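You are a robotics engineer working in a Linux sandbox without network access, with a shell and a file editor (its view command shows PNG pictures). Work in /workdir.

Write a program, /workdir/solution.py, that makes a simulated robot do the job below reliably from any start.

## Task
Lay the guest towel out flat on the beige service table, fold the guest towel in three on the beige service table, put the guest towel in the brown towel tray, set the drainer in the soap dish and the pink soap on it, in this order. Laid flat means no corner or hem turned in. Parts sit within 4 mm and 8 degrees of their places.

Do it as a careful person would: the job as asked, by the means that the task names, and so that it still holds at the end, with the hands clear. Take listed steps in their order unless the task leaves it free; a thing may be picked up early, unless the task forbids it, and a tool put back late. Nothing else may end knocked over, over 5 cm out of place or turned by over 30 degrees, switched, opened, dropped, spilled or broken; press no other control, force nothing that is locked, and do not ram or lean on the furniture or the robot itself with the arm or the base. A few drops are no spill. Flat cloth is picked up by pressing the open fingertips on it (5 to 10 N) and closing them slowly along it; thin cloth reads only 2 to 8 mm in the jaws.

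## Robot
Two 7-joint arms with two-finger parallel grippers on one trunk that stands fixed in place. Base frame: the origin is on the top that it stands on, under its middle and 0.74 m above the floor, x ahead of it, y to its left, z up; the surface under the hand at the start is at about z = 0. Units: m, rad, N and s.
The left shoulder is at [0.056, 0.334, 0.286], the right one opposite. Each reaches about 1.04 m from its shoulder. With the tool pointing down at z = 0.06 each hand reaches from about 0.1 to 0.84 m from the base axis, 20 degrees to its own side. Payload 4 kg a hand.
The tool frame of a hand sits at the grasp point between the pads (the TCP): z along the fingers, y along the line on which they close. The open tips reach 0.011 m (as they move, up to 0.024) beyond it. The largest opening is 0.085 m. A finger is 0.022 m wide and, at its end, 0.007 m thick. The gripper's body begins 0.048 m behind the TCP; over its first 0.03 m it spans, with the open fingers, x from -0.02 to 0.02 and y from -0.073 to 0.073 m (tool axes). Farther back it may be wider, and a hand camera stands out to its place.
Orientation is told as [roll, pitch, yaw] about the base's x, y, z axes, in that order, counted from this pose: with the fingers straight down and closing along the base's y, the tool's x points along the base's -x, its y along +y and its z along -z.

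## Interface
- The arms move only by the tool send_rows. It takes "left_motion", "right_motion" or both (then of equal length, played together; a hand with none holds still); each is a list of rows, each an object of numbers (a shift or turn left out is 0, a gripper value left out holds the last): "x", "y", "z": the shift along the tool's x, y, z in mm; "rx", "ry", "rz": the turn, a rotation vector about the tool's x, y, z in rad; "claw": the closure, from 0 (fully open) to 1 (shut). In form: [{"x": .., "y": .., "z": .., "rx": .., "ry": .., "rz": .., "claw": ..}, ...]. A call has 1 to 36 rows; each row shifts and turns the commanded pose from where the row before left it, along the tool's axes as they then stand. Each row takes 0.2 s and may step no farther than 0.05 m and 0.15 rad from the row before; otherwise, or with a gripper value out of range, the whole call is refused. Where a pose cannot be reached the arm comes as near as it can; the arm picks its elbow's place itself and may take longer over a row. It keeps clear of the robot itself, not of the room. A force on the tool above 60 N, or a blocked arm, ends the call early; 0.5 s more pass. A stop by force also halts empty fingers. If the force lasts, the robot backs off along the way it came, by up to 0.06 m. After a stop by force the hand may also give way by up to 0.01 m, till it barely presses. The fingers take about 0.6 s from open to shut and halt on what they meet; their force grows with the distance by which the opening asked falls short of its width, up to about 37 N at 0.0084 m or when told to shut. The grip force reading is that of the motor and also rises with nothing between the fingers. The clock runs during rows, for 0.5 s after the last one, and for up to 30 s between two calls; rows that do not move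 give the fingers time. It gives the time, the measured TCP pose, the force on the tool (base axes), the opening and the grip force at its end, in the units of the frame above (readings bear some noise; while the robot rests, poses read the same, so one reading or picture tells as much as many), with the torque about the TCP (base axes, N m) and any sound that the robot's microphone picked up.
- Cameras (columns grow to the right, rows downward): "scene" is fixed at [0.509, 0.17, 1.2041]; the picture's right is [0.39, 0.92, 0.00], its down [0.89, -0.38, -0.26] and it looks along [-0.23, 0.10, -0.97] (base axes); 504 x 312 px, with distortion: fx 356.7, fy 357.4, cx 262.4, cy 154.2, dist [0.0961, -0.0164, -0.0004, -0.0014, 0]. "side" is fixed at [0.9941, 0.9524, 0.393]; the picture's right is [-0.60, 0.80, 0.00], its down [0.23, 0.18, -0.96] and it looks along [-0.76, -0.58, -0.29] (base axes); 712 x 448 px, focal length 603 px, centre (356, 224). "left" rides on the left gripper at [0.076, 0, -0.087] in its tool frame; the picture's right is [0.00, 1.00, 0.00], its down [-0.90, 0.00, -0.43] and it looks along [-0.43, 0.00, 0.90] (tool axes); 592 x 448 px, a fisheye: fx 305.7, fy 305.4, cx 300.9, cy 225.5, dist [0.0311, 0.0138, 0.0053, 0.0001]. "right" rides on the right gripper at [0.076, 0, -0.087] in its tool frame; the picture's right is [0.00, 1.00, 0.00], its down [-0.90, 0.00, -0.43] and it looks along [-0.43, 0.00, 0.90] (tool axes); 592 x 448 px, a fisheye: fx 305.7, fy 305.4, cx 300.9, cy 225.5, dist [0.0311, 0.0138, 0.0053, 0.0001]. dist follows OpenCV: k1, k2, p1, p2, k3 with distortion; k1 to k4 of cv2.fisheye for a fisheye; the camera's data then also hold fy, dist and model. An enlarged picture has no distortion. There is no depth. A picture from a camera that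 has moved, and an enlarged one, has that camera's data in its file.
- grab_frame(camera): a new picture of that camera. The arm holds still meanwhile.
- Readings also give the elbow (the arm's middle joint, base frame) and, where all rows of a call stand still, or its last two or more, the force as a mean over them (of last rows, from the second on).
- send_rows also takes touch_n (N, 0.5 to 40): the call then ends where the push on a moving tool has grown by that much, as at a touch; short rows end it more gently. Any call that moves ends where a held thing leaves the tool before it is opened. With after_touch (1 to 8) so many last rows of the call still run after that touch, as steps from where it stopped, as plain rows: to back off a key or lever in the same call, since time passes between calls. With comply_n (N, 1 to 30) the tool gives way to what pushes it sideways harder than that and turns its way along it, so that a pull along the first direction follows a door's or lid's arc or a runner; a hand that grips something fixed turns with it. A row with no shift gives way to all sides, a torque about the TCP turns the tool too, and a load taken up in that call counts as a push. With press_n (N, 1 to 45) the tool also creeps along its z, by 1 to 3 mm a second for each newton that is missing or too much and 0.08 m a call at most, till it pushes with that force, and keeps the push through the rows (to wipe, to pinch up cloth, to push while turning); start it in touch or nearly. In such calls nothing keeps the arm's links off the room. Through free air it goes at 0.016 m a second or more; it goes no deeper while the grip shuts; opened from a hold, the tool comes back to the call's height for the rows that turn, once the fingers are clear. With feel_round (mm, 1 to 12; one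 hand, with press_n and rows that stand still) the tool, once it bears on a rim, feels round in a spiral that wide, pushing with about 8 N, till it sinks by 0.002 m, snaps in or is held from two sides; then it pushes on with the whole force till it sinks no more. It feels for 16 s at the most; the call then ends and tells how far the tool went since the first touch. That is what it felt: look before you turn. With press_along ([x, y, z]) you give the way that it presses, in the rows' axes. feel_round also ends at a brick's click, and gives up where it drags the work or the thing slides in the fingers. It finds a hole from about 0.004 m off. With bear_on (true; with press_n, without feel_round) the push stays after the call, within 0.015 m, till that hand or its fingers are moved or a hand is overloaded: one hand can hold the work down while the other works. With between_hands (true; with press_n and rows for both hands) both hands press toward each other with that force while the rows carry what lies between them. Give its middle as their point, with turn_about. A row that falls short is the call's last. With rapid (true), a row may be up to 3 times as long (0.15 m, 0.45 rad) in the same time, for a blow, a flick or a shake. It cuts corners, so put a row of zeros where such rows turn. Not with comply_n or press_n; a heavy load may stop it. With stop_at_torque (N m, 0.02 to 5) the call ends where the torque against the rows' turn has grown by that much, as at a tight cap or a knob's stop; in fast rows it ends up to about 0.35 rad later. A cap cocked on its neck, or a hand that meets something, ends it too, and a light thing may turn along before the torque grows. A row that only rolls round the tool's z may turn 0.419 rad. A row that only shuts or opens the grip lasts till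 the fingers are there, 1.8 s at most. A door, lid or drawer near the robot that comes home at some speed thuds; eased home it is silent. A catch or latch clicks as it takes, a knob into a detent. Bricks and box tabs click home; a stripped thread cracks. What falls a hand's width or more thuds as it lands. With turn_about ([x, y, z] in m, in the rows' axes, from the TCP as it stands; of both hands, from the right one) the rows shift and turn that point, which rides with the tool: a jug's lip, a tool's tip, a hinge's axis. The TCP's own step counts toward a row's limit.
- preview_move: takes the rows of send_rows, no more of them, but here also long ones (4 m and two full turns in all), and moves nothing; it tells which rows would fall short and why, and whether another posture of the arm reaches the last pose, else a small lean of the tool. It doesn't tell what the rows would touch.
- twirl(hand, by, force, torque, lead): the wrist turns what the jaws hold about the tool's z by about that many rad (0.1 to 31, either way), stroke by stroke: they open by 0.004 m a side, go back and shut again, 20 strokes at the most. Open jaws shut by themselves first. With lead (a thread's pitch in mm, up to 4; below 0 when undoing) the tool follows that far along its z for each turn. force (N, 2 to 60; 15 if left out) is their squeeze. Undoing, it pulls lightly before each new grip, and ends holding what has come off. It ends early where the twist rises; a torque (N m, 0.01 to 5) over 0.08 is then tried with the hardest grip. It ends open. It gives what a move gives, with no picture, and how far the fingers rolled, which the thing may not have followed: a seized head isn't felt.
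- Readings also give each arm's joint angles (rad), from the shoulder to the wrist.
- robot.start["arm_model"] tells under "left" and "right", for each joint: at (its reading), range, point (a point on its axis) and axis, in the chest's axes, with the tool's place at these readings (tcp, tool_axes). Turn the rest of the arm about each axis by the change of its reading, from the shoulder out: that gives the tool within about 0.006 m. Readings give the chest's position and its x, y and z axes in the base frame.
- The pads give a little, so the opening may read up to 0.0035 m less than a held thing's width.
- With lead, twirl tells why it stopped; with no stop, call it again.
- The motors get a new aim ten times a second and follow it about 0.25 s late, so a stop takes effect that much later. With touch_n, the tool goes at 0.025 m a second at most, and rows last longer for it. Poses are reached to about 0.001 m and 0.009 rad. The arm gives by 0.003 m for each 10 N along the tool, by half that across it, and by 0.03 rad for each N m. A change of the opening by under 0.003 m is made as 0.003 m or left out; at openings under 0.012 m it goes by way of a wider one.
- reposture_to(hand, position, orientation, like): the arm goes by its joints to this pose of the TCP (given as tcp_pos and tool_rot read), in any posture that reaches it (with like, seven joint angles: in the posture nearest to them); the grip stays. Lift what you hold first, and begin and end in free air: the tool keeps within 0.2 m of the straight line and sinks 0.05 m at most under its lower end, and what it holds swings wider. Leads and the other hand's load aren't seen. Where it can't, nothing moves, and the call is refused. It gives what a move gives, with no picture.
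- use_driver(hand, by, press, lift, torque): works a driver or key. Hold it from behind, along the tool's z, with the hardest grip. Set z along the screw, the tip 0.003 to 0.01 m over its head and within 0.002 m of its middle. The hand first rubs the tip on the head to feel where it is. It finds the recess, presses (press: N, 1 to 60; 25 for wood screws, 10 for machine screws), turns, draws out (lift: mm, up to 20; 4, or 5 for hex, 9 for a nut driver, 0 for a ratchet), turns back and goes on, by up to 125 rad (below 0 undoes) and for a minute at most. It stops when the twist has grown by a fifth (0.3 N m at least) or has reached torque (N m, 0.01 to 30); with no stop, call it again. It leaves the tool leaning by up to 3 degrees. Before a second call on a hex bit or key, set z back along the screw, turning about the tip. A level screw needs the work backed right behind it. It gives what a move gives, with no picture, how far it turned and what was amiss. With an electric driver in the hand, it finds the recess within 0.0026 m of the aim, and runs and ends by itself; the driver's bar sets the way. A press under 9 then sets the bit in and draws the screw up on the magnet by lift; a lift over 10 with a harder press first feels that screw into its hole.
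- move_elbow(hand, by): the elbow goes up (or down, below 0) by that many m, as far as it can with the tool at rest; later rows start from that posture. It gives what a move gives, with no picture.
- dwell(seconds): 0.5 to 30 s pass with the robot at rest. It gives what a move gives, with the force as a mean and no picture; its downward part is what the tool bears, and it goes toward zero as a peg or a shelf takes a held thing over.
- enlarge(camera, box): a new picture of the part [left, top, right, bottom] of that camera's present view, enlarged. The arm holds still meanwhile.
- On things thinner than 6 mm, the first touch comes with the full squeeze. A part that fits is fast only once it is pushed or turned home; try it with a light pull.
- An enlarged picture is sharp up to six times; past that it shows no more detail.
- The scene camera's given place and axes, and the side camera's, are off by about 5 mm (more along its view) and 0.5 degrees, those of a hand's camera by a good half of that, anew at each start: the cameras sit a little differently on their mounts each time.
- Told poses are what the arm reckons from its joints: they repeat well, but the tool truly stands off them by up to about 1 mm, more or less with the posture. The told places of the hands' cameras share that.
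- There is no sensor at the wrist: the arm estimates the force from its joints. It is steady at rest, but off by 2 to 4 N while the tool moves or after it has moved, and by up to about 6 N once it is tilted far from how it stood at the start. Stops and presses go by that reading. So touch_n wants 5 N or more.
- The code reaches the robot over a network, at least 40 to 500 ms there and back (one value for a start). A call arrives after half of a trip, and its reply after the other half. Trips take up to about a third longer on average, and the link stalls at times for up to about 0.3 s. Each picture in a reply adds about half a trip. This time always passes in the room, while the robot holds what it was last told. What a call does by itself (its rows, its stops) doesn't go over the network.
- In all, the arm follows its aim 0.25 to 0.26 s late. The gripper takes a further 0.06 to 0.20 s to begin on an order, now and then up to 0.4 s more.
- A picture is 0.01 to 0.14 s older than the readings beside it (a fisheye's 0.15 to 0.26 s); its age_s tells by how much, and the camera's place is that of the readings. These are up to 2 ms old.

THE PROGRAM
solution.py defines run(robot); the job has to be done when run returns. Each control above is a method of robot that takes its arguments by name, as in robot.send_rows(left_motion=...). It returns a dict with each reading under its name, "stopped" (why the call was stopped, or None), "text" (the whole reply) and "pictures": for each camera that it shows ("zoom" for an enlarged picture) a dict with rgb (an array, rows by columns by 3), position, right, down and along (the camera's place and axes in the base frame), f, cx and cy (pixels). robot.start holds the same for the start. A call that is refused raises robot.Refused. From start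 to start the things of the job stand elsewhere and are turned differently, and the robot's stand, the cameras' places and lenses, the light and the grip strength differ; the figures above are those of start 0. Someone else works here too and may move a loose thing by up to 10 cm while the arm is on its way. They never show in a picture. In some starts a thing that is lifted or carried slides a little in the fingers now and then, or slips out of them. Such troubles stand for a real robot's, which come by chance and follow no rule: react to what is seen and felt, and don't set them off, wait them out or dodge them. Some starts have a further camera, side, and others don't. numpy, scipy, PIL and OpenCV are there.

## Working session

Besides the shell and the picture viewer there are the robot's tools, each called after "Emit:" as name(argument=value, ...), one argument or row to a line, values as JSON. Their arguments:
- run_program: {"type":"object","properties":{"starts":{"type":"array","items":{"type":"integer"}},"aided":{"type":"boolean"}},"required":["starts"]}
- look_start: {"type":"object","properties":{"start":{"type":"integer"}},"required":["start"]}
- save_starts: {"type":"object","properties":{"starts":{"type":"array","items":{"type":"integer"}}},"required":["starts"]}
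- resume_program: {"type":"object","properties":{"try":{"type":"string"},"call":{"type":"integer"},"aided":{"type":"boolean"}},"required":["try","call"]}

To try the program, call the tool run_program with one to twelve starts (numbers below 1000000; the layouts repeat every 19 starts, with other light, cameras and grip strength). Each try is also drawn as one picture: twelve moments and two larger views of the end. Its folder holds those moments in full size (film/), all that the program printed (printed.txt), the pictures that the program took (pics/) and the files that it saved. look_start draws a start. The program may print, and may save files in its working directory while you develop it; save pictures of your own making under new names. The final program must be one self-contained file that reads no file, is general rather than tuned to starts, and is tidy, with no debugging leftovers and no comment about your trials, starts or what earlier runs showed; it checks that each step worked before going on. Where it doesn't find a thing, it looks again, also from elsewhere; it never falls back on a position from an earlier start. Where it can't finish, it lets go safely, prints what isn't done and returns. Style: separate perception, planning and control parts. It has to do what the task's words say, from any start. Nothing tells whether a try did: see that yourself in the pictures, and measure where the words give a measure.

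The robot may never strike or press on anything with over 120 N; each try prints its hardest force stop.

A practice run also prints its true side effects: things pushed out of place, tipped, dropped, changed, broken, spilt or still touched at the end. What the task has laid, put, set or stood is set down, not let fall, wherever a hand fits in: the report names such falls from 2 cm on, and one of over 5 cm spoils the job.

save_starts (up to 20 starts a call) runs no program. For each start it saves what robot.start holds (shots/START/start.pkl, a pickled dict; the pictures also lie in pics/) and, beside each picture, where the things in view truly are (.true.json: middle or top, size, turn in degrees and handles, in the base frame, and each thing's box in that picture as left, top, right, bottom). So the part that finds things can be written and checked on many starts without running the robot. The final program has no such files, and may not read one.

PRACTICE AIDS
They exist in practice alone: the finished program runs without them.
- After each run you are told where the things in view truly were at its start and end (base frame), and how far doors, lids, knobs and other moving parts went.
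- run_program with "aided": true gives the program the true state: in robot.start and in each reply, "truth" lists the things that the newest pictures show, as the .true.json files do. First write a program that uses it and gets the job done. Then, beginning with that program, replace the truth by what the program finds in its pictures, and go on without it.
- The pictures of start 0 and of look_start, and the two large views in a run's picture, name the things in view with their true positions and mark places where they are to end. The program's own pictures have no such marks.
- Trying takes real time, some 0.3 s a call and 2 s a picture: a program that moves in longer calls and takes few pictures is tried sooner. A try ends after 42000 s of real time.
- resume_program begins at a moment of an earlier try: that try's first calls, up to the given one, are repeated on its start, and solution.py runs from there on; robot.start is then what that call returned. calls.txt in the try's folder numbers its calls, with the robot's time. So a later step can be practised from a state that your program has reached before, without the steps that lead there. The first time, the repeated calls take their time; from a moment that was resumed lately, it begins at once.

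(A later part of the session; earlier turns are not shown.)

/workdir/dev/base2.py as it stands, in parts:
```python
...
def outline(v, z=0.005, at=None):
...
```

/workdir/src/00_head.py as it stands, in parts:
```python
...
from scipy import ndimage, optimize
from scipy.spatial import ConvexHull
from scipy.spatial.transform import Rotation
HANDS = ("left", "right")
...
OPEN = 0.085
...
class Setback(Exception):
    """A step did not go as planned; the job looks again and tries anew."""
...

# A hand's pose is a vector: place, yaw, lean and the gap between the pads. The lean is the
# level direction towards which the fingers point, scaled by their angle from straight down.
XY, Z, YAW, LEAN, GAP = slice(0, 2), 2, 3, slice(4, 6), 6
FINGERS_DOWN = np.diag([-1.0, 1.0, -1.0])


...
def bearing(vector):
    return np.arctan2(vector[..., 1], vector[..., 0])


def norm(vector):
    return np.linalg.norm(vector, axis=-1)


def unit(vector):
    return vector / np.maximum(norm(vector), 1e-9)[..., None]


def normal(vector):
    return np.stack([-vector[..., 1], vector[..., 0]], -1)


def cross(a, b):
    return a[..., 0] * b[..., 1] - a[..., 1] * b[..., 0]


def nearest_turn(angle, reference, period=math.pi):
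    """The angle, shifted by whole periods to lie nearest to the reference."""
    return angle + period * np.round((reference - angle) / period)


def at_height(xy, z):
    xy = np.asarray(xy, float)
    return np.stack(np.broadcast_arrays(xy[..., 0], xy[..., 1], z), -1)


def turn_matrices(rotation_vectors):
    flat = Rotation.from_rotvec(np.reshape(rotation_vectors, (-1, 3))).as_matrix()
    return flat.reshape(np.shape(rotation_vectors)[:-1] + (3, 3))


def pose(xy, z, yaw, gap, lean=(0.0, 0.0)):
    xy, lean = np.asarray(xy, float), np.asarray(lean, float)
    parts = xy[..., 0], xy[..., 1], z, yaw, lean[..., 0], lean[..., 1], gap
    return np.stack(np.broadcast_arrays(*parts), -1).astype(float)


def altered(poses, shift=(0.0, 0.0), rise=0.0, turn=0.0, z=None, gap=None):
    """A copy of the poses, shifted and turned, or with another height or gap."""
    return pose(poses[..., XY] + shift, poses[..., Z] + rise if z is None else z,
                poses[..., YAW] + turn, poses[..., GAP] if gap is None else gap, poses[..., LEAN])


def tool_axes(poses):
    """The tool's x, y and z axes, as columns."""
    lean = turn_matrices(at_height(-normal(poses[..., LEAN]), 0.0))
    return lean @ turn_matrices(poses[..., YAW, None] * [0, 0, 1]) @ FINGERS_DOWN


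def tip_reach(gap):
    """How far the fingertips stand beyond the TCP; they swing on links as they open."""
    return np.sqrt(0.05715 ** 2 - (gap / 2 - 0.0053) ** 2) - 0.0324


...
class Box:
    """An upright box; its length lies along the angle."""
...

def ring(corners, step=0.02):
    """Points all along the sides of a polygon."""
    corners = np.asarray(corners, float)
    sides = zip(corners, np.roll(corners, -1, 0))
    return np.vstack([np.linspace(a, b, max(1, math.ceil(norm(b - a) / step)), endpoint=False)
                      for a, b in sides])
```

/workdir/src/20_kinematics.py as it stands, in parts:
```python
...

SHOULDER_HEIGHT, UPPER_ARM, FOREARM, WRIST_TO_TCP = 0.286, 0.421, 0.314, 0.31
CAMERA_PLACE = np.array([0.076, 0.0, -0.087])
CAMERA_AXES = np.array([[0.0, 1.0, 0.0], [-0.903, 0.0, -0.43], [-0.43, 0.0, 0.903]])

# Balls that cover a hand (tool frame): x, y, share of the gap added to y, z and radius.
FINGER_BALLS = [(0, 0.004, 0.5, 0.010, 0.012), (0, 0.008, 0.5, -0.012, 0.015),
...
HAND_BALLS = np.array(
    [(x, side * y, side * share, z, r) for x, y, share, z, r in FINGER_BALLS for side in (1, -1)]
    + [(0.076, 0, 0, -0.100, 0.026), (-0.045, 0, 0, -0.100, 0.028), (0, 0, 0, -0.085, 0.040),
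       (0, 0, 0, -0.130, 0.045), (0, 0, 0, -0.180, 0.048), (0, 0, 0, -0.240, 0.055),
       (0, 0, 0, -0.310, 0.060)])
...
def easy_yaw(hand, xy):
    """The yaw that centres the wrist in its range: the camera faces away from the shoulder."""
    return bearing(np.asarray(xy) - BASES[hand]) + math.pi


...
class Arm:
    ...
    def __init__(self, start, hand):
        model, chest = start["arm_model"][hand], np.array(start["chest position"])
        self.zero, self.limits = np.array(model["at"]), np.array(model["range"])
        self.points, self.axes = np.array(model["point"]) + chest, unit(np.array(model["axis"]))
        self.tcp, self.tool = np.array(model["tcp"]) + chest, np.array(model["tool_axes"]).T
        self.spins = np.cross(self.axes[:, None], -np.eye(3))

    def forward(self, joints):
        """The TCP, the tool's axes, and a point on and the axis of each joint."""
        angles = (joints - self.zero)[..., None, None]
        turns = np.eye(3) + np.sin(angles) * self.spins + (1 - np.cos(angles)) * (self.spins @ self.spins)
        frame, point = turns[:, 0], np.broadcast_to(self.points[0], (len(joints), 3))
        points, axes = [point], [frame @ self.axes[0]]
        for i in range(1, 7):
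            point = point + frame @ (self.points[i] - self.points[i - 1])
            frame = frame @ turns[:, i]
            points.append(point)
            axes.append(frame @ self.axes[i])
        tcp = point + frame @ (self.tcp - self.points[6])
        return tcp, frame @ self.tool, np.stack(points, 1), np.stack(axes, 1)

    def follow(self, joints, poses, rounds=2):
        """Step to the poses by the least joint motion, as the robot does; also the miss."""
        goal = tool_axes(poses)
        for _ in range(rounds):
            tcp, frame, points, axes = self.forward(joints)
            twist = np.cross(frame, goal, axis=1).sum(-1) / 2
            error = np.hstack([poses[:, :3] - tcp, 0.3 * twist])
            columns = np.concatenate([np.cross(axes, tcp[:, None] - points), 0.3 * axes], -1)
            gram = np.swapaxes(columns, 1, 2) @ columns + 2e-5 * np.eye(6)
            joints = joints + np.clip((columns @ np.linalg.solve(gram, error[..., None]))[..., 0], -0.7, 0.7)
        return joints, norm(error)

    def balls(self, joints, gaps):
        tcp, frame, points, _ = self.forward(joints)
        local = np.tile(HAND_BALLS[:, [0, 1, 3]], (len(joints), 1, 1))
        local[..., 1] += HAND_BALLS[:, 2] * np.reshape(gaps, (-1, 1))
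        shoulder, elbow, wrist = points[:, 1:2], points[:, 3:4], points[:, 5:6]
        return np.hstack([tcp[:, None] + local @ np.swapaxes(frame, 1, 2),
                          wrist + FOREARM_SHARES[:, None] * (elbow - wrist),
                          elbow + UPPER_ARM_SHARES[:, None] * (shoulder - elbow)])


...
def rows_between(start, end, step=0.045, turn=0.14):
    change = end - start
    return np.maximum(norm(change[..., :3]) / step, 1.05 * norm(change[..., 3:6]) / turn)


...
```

View /workdir/view/m.jpg

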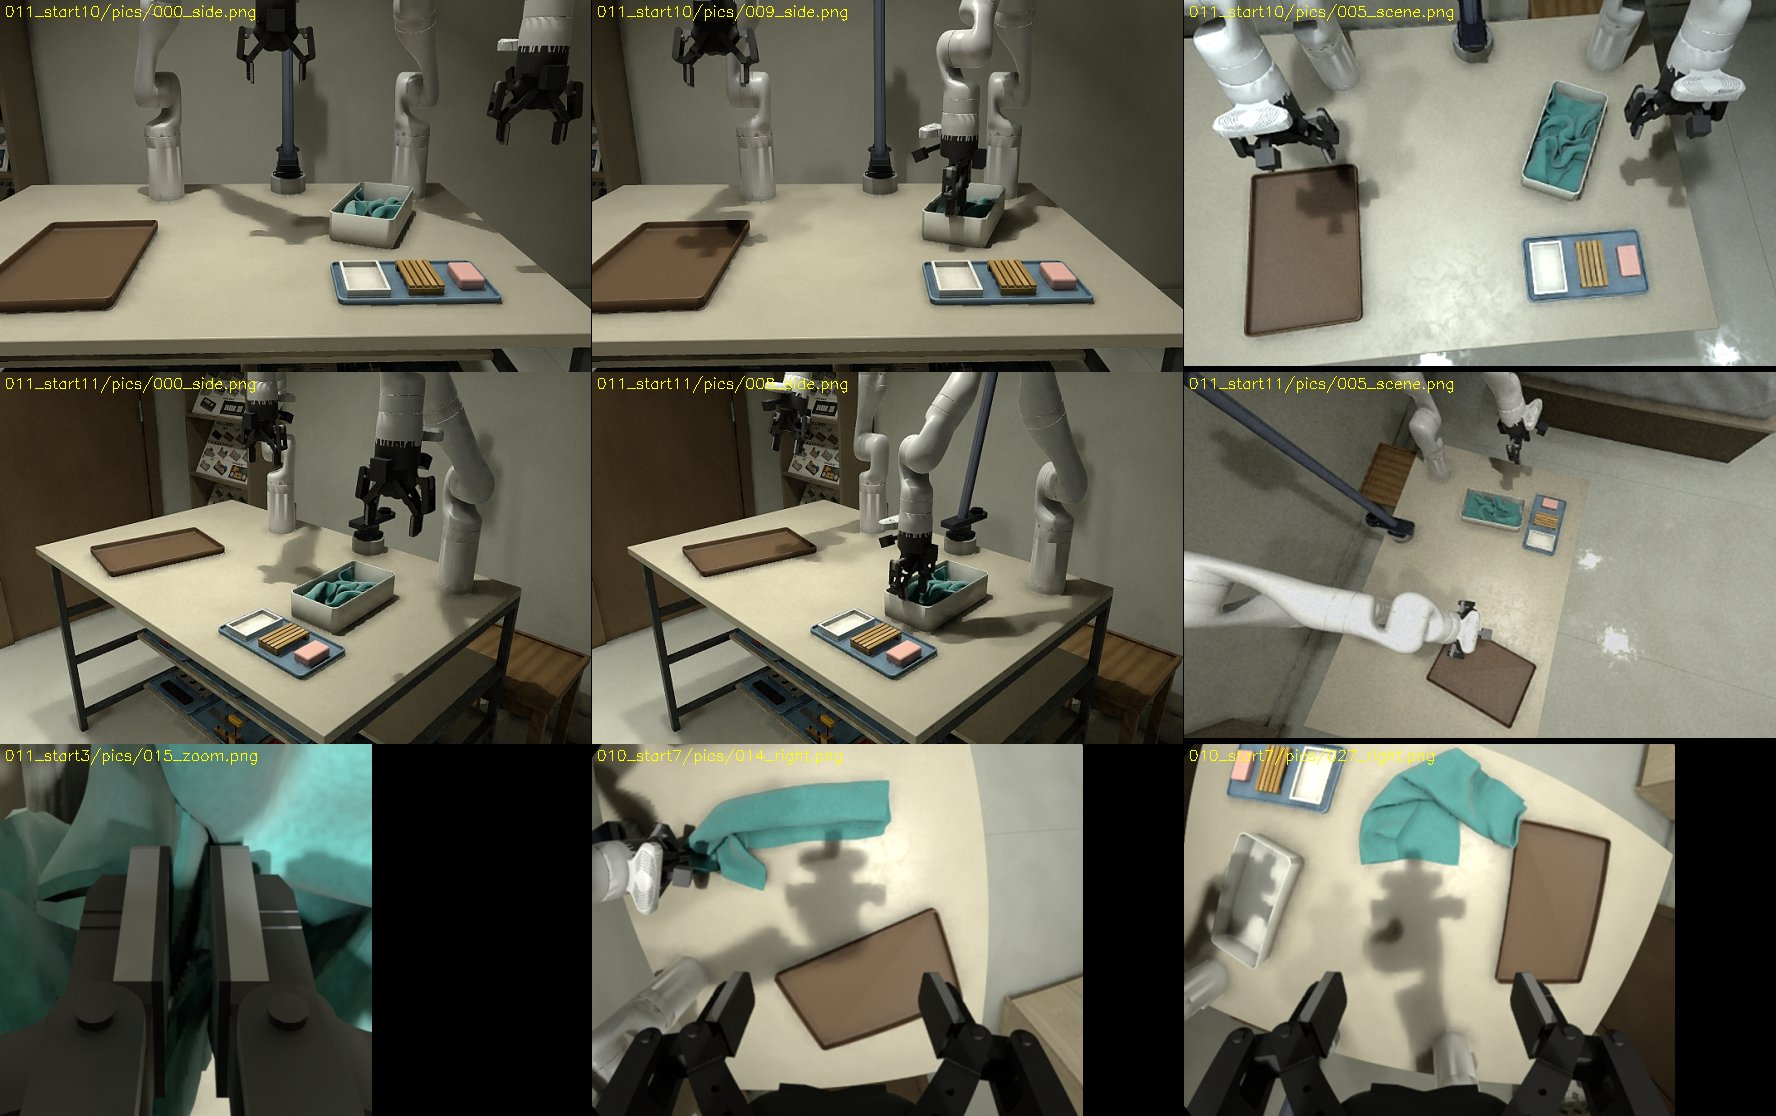

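```bash
cd /workdir; python3 - <<'E'
import re
def sub(f,a,b):
    s=open(f).read(); assert a in s,(f,a); open(f,'w').write(s.replace(a,b))
H,K,C='src/00_head.py','src/20_kinematics.py','src/30_control.py'
sub(H,'''# A hand's pose is a vector: place, yaw, lean and the gap between the pads. The lean is the
# level direction towards which the fingers point, scaled by their angle from straight down.
''','''# A hand's pose is a vector: the place of its shut fingertips, yaw, lean and the gap between the
# pads. The lean is the level direction in which the fingers point, scaled by their tilt.
''')
sub(H,"FINGERS_DOWN = np.diag([-1.0, 1.0, -1.0])","FINGERS_DOWN = np.diag([-1.0, 1.0, -1.0])\nTCP_TO_TIP = 0.0245")
sub(H,'''def tip_reach(gap):
    """How far the fingertips stand beyond the TCP; they swing on links as they open."""
    return np.sqrt(0.05715 ** 2 - (gap / 2 - 0.0053) ** 2) - 0.0324
''','''def tip_rise(gap):
    """How far the fingertips draw back as they swing open on their links."""
    return 0.0569 - np.sqrt(0.05715 ** 2 - (gap / 2 - 0.0053) ** 2)
''')
sub(H,"from scipy.spatial import ConvexHull","from scipy.spatial import ConvexHull, cKDTree")
sub(H,'''def ring(corners, step=0.02):''','''def rim_walls(box, thickness=0.004):
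    """The four walls of an open box."""
    corners = box.corners(-thickness / 2)
    return [Box((a + b) / 2, bearing(b - a), norm(b - a), thickness, box.top)
            for a, b in zip(corners, np.roll(corners, -1, 0))]


def ring(corners, step=0.02):''')
sub(K,"SHOULDER_HEIGHT, UPPER_ARM, FOREARM, WRIST_TO_TCP = 0.286, 0.421, 0.314, 0.31","SHOULDER_HEIGHT, UPPER_ARM, FOREARM, WRIST_TO_TIP = 0.286, 0.421, 0.314, 0.335")
sub(K,"WRIST_TO_TCP","WRIST_TO_TIP")
sub(K,"CAMERA_PLACE = np.array([0.076, 0.0, -0.087])","CAMERA_PLACE = np.array([0.076, 0.0, -0.087 - TCP_TO_TIP])")
sub(K,"# Balls that cover a hand (tool frame)","# Balls that cover a hand (from the TCP)")
sub(K,'''        self.tcp, self.tool = np.array(model["tcp"]) + chest, np.array(model["tool_axes"]).T
''','''        self.tool = np.array(model["tool_axes"]).T
        self.tip = np.array(model["tcp"]) + chest + TCP_TO_TIP * self.tool[:, 2]
''')
sub(K,'"""The TCP, the tool','"""The fingertips\' place, the tool')
sub(K,"tcp = point + frame @ (self.tcp - self.points[6])\n        return tcp,","tip = point + frame @ (self.tip - self.points[6])\n        return tip,")
s=open(K).read()
s=s.replace("tcp, frame, points","tip, frame, points").replace("- tcp, 0.3","- tip, 0.3").replace("tcp[:, None]","tip[:, None]").replace("np.tile(HAND_BALLS[:, [0, 1, 3]], (","np.tile(HAND_BALLS[:, [0, 1, 3]] - (0, 0, TCP_TO_TIP), (")
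open(K,'w').write(s)
E
cat > src/30_control.py <<'E'


# ======================================================================================
# Control
# ======================================================================================

class Slip(Setback):
    """What a hand held has left it."""


class Hands:
    """Drives the hands through poses and checks that they arrive."""

    def __init__(self, robot):
        self.robot, self.reading = robot, robot.start
        self.aim = {}
        for hand in HANDS:
            wrist = self.joints(hand)[6] * (1 if hand == "right" else -1)
            self.aim[hand] = self._measured(hand, easy_yaw(hand, self.place(hand)[XY]) + wrist,
                                            min(self.opening(hand), OPEN))

    def _turn(self, hand):
        return Rotation.from_euler("xyz", self.reading[hand + "_tool_rot"]).as_matrix()

    def place(self, hand):
        return np.array(self.reading[hand + "_tcp_pos"]) - TCP_TO_TIP * self._turn(hand)[:, 2]

    def joints(self, hand):
        return np.array(self.reading[hand + "_joint angles"])

    def opening(self, hand):
        return self.reading[hand + "_opening"]

    def holds(self, hand):
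        return self.aim[hand][GAP] < self.opening(hand) - 0.001

    def _measured(self, hand, near_yaw, gap):
        turn = self._turn(hand)
        lean = unit(-turn[:2, 2]) * math.acos(min(1.0, turn[2, 2]))
        upright = turn_matrices(at_height(normal(lean), 0.0)) @ turn
        yaw = nearest_turn(bearing(upright[:2, 0]), near_yaw, 2 * math.pi)
        return pose(self.place(hand)[XY], self.place(hand)[Z], yaw, gap, lean)

    def _aim_at_measured(self, hands):
        for hand in hands:
            self.aim[hand] = self._measured(hand, self.aim[hand][YAW], self.aim[hand][GAP])

    def _call(self, name, **arguments):
        try:
            reply = getattr(self.robot, name)(**arguments)
        except self.robot.Refused as refusal:
            raise Setback(f"{name} was refused: {refusal}") from None
        if "left_tcp_pos" in reply:
            self.reading = reply
        return reply

    @staticmethod
    def _row(start, end):
        axes, end_axes = tool_axes(start), tool_axes(end)
        shift = 1000 * axes.T @ ((end - start)[:3] - TCP_TO_TIP * (end_axes - axes)[:, 2])
        turn = Rotation.from_matrix(axes.T @ end_axes).as_rotvec()
        row = dict(zip(("x", "y", "z", "rx", "ry", "rz"), map(float, np.r_[shift, turn])))
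        if abs(end[GAP] - start[GAP]) > 1e-6:
            row["claw"] = float(np.clip(1 - end[GAP] / OPEN, 0, 1))
        return row

    def _send(self, rows, **options):
        motions = {hand + "_motion": list(map(self._row, [self.aim[hand], *poses], poses))
                   for hand, poses in rows.items()}
        reply = self._call("send_rows", **motions, **options)
        self.aim.update({hand: poses[-1] for hand, poses in rows.items()})
        return reply

    def _rows(self, paths, step):
        paths = {hand: np.atleast_2d(path) for hand, path in paths.items()}
        rows, starts = {hand: [] for hand in paths}, self.aim
        for k in range(max(map(len, paths.values()))):
            ends = {hand: path[min(k, len(path) - 1)] for hand, path in paths.items()}
            count = max(1, math.ceil(max(rows_between(starts[h], ends[h], step) for h in ends) - 1e-6))
            for hand in ends:
                rows[hand] += list(np.linspace(starts[hand], ends[hand], count + 1)[1:])
            starts = ends
        return {hand: np.array(poses) for hand, poses in rows.items()}

    def move(self, paths, step=0.044):
        """Pass through the waypoints, both hands in step; go on while one still holds on."""
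        rows, done = self._rows(paths, step), 0
        while done < max(map(len, rows.values())):
            part = {hand: poses[done:done + 36] for hand, poses in rows.items()}
            reply = self._send(part)
            misses = np.max([norm(part[h][:, :3] - self.place(h)) for h in part], 0)
            if not reply["stopped"] and misses[-1] < 0.015 and "out of reach" not in reply["text"]:
                done += 36
                continue
            reached = misses.argmin()
            self.aim.update({hand: poses[reached] for hand, poses in part.items()})
            self._aim_at_measured(part)
            if "left the tool" not in (reply["stopped"] or ""):
                raise Setback(reply["stopped"] or "a hand fell short")
            if not any(map(self.holds, part)):
                raise Slip("the load slipped out of the fingers")
            rows, done = self._rows({h: poses[min(done + reached + 1, len(poses) - 1):] for h, poses in rows.items()}, step), 0

    def touch_down(self, ends, force=6.0):
        """Go slowly towards the poses; tell whether a touch ended it."""
        rows = {hand: poses[:36] for hand, poses in self._rows(ends, 0.005).items()}
        reply = self._send(rows, touch_n=force)
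        if reply["stopped"]:
            for hand, poses in rows.items():
                self.aim[hand] = altered(poses[-1], z=self.place(hand)[Z])
        return bool(reply["stopped"])

    def pinch(self, hands, force=6.0, stages=2):
        """Shut the fingers while their tips keep pressing down."""
        shares = np.linspace(1, 0, stages + 1)[1:]
        rows = {hand: altered(self.aim[hand], gap=self.aim[hand][GAP] * shares) for hand in hands}
        reply = self._send(rows, press_n=force, press_along=[0, 0, 1])
        self._aim_at_measured(hands)
        if reply["stopped"]:
            raise Setback(reply["stopped"])

    def set_gap(self, hands, gap):
        self.move({hand: altered(self.aim[hand], gap=gap) for hand in hands})

    def reposture(self, hand, target, joints):
        axes = tool_axes(target)
        reply = self._call("reposture_to", hand=hand, like=list(map(float, joints)),
                           position=(target[:3] - TCP_TO_TIP * axes[:, 2]).tolist(),
                           orientation=Rotation.from_matrix(axes @ FINGERS_DOWN).as_euler("xyz").tolist())
        self.aim[hand] = altered(target, gap=self.aim[hand][GAP])
        if reply["stopped"] or norm(target[:3] - self.place(hand)) > 0.015:
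            self._aim_at_measured([hand])
            raise Setback(reply["stopped"] or "the arm did not reach its posture")

    def picture(self, camera):
        return self._call("grab_frame", camera=camera)["pictures"][camera]

    def enlargement(self, camera, box):
        return self._call("enlarge", camera=camera, box=[int(v) for v in box])["pictures"]["zoom"]
E
cat > src/10_camera.py <<'E'


# ======================================================================================
# Perception: cameras
# ======================================================================================

def clear_of_fingers(x, y):
    """Whether a hand camera's picture point, in focal lengths, is clear of the open fingers."""
    finger = (np.abs(x) > 0.30) & (y > 0.10 + 0.7 * np.maximum(np.abs(x) - 0.47, 0))
    return ~finger & (y < 0.5)


class View:
    """A picture with the geometry of its camera."""

    def __init__(self, picture):
        self.rgb = np.asarray(picture["rgb"])[..., :3].astype(np.float32)
        self.place = np.array(picture["position"], float)
        left, _, right = np.linalg.svd(np.array([picture[k] for k in ("right", "down", "along")], float))
        self.axes = left @ right
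        self.focal = np.array([picture["f"], picture.get("fy") or picture["f"]], float)
        self.centre = np.array([picture["cx"], picture["cy"]], float)
        self.size = np.array(self.rgb.shape[1::-1])
        self.fisheye = picture.get("model") == "fisheye"
        self.bend = np.zeros(5) if picture.get("dist") is None else np.array(picture["dist"], float)

    def _distort(self, flat):
        square = np.minimum((flat ** 2).sum(-1, keepdims=True), 3.0)
        if self.fisheye:
            return flat * np.polyval([*self.bend[3::-1], 1], square)
        k1, k2, p1, p2, k3 = self.bend
        skew = np.array([p2, p1])
        return flat * (np.polyval([k3, k2, k1, 1], square) + 2 * (flat @ skew)[..., None]) + square * skew

    def project(self, points):
        local = (np.asarray(points) - self.place) @ self.axes.T
        if self.fisheye:
            flat = unit(local[..., :2]) * np.arctan2(norm(local[..., :2]), local[..., 2])[..., None]
        else:
            flat = local[..., :2] / np.maximum(local[..., 2:], 1e-6)
        return self._distort(flat) * self.focal + self.centre

    def on_plane(self, pixels, z):
        """Where the pixels' rays meet the level plane at that height."""
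        flat = seen = (np.asarray(pixels, float) - self.centre) / self.focal
        for _ in range(12):
            flat = flat + 0.8 * (seen - self._distort(flat))
        if self.fisheye:
            flat = unit(flat) * np.tan(np.minimum(norm(flat), 1.5))[..., None]
        rays = at_height(flat, 1.0) @ self.axes
        return self.place[XY] + rays[..., XY] * ((z - self.place[Z]) / np.minimum(rays[..., Z], -0.05))[..., None]

    def usable(self, pixels, border=3):
        inside = ((pixels >= border) & (pixels <= self.size - 1 - border)).all(-1)
        flat = (pixels - self.centre) / self.focal
        return inside & clear_of_fingers(flat[..., 0], flat[..., 1]) if self.fisheye else inside

    def shows(self, points):
        return self.usable(self.project(points))

    def sample(self, image, points):
        """The image's values at the points of a grid in the room."""
        pixels = self.project(points).astype(np.float32)
        return cv2.remap(image, pixels[..., 0], pixels[..., 1], cv2.INTER_LINEAR, borderMode=cv2.BORDER_REPLICATE)
E
cat > src/12_towel.py <<'E'


# ======================================================================================
# Perception: the towel
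# ======================================================================================

CLOTH_THICKNESS = 0.005


def cloth_colour(rgb):
    """How teal each pixel is, whatever its brightness."""
    red, green, blue = np.moveaxis(cv2.GaussianBlur(rgb, (0, 0), 0.7), -1, 0)
    return np.where(blue - green < 0.5 * (green - red), (green - red) / (green + red + 12), 0)


@dataclass(frozen=True)
class Tip:
    """A pointed place of an outline, with the directions of the two edges that leave it."""
    index: int
    place: np.ndarray
    ahead: np.ndarray
    behind: np.ndarray

    @property
    def angle(self):
        return math.acos(np.clip(self.ahead @ self.behind, -1, 1))

    @property
    def inward(self):
        return unit(self.ahead + self.behind)


class Outline:
    """The towel's silhouette on the table: a point every millimetre, anticlockwise."""

    def __init__(self, points, seen):
        self.points, self.seen = points, seen
        self.whole = seen.all()
        self.polygon = points.astype(np.float32)
        self.area = cv2.contourArea(self.polygon)
        self.centre = points.mean(0)
        centre, sides, degrees = cv2.minAreaRect(self.polygon)
        self.box = Box(np.array(centre), math.radians(degrees + 90 * (sides[1] > sides[0])), max(sides), min(sides))

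    @classmethod
    def find(cls, view, z=CLOTH_THICKNESS):
        """The outline of the largest patch of cloth in a view, or None."""
        zoom = 2
        teal = cv2.resize(cloth_colour(view.rgb), None, fx=zoom, fy=zoom) > 0.11
        mask = cv2.morphologyEx(teal.astype(np.uint8), cv2.MORPH_OPEN, np.ones((5, 5), np.uint8))
        patches = cv2.findContours(mask, cv2.RETR_EXTERNAL, cv2.CHAIN_APPROX_NONE)[0]
        patch = max(patches, key=cv2.contourArea, default=None)
        if patch is None or cv2.contourArea(patch) < 1000:
            return None
        pixels = ndimage.gaussian_filter1d((patch[:, 0] + 0.5) / zoom - 0.5, 2.5, axis=0, mode="wrap")
        points = view.on_plane(pixels, z)
        if cross(points, np.roll(points, -1, 0)).sum() < 0:
            points = points[::-1]
        points = np.vstack([points, points[:1]])
        run = np.r_[0, np.cumsum(norm(np.diff(points, axis=0)))]
        points = np.stack([np.interp(np.arange(0, run[-1], 0.001), run, axis) for axis in points.T], -1)
        return cls(points, view.shows(at_height(points, z))) if len(points) > 200 else None

    def depth(self, xy):
        """How far a point lies inside the outline."""
        return cv2.pointPolygonTest(self.polygon, (float(xy[0]), float(xy[1])), True)

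    def stretch(self, first, last):
        """The points from one index on to another."""
        return self.points[(first + np.arange((last - first) % len(self.points) + 1)) % len(self.points)]

    def tips(self):
        back, on = self.points - np.roll(self.points, 22, 0), np.roll(self.points, -22, 0) - self.points
        turn = np.arctan2(cross(back, on), (back * on).sum(-1))
        tips = []
        for i in np.flatnonzero((turn > 0.6) & (turn == ndimage.maximum_filter1d(turn, 41, mode="wrap"))):
            (a, ahead), (b, behind) = fit_line(self.stretch(i + 8, i + 42)), fit_line(self.stretch(i - 42, i - 8)[::-1])
            place = meeting(a, ahead, b, behind)
            tips.append(Tip(i, place if norm(place - self.points[i]) < 0.012 else self.points[i], ahead, behind))
        return tips

    def shift_to(self, later, near, reach=0.07):
        """The shift that lays the part near a place on a later outline, or None if none does."""
        part = self.points[::4][norm(self.points[::4] - near) < reach]
        if len(part) < 5 or later is None or not later.seen.any():
            return None
        shifts = (np.indices((31, 31)).reshape(2, -1).T - 15) * 0.0015
        gaps = cKDTree(later.points[later.seen]).query(part + shifts[:, None], distance_upper_bound=0.02)[0]
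        costs = np.minimum(gaps, 0.008).mean(1) + 0.03 * norm(shifts)
        return shifts[costs.argmin()] if costs.min() < 0.005 else None


def fit_line(points):
    """A point on the best straight line, and its direction from the first point to the last."""
    middle = points.mean(0)
    direction = np.linalg.svd(points - middle, full_matrices=False)[2][0]
    return middle, direction * math.copysign(1, direction @ (points[-1] - points[0]))


def meeting(a, a_direction, b, b_direction):
    return a + a_direction * cross(b - a, b_direction) / (cross(a_direction, b_direction) or 1e-9)
E
python3 - <<'E'
import glob,json,sys,time
src=''.join(open(f).read() for f in sorted(glob.glob('/workdir/src/*.py'))); exec(src)
def load(f):
    p=json.load(open(f[:-4]+'.json')); p['rgb']=cv2.imread(f)[:,:,::-1]; return View(p)
for f in sorted(glob.glob('/workdir/runs/010_start7/pics/*right.png'))[1:]+['/workdir/runs/010_start7/pics/000_scene.png','/workdir/runs/010_start7/pics/000_side.png']:
    v=load(f); t=time.time(); o=Outline.find(v); T=o.tips()
    P=np.array([[0.4,-0.1,0.005],[0.6,0.1,0.005]]); print(f[-14:], np.abs(v.on_plane(v.project(P),0.005)-P[:,:2]).max(), o.whole, round(o.area,4), time.time()-t, [(t.place.round(3).tolist(),round(math.degrees(t.angle))) for t in T])
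E
```

```text
/014_right.png 1.7763568394002505e-12 True 0.0416 0.012781858444213867 [([0.151, -0.059], 120), ([0.154, -0.119], 90), ([0.297, -0.186], 78), ([0.313, -0.146], 116), ([0.524, -0.129], 125), ([0.543, -0.108], 136), ([0.552, -0.038], 86)]
/027_right.png 4.743427872710981e-13 True 0.0473 0.007036447525024414 [([0.429, -0.021], 89), ([0.477, -0.2], 85), ([0.545, -0.301], 78), ([0.64, -0.292], 112), ([0.7, -0.129], 119)]
/000_scene.png 1.4767076450539207e-12 True 0.0196 0.0033042430877685547 [([0.177, 0.177], 94), ([0.361, 0.134], 77), ([0.385, 0.227], 85), ([0.326, 0.261], 133), ([0.199, 0.283], 86)]
s/000_side.png 3.3306690738754696e-16 True 0.0231 0.0060214996337890625 [([0.342, 0.091], 93), ([0.358, 0.191], 99), ([0.177, 0.235], 83), ([0.175, 0.192], 132), ([0.188, 0.186], 102), ([0.099, 0.135], 55)]
```

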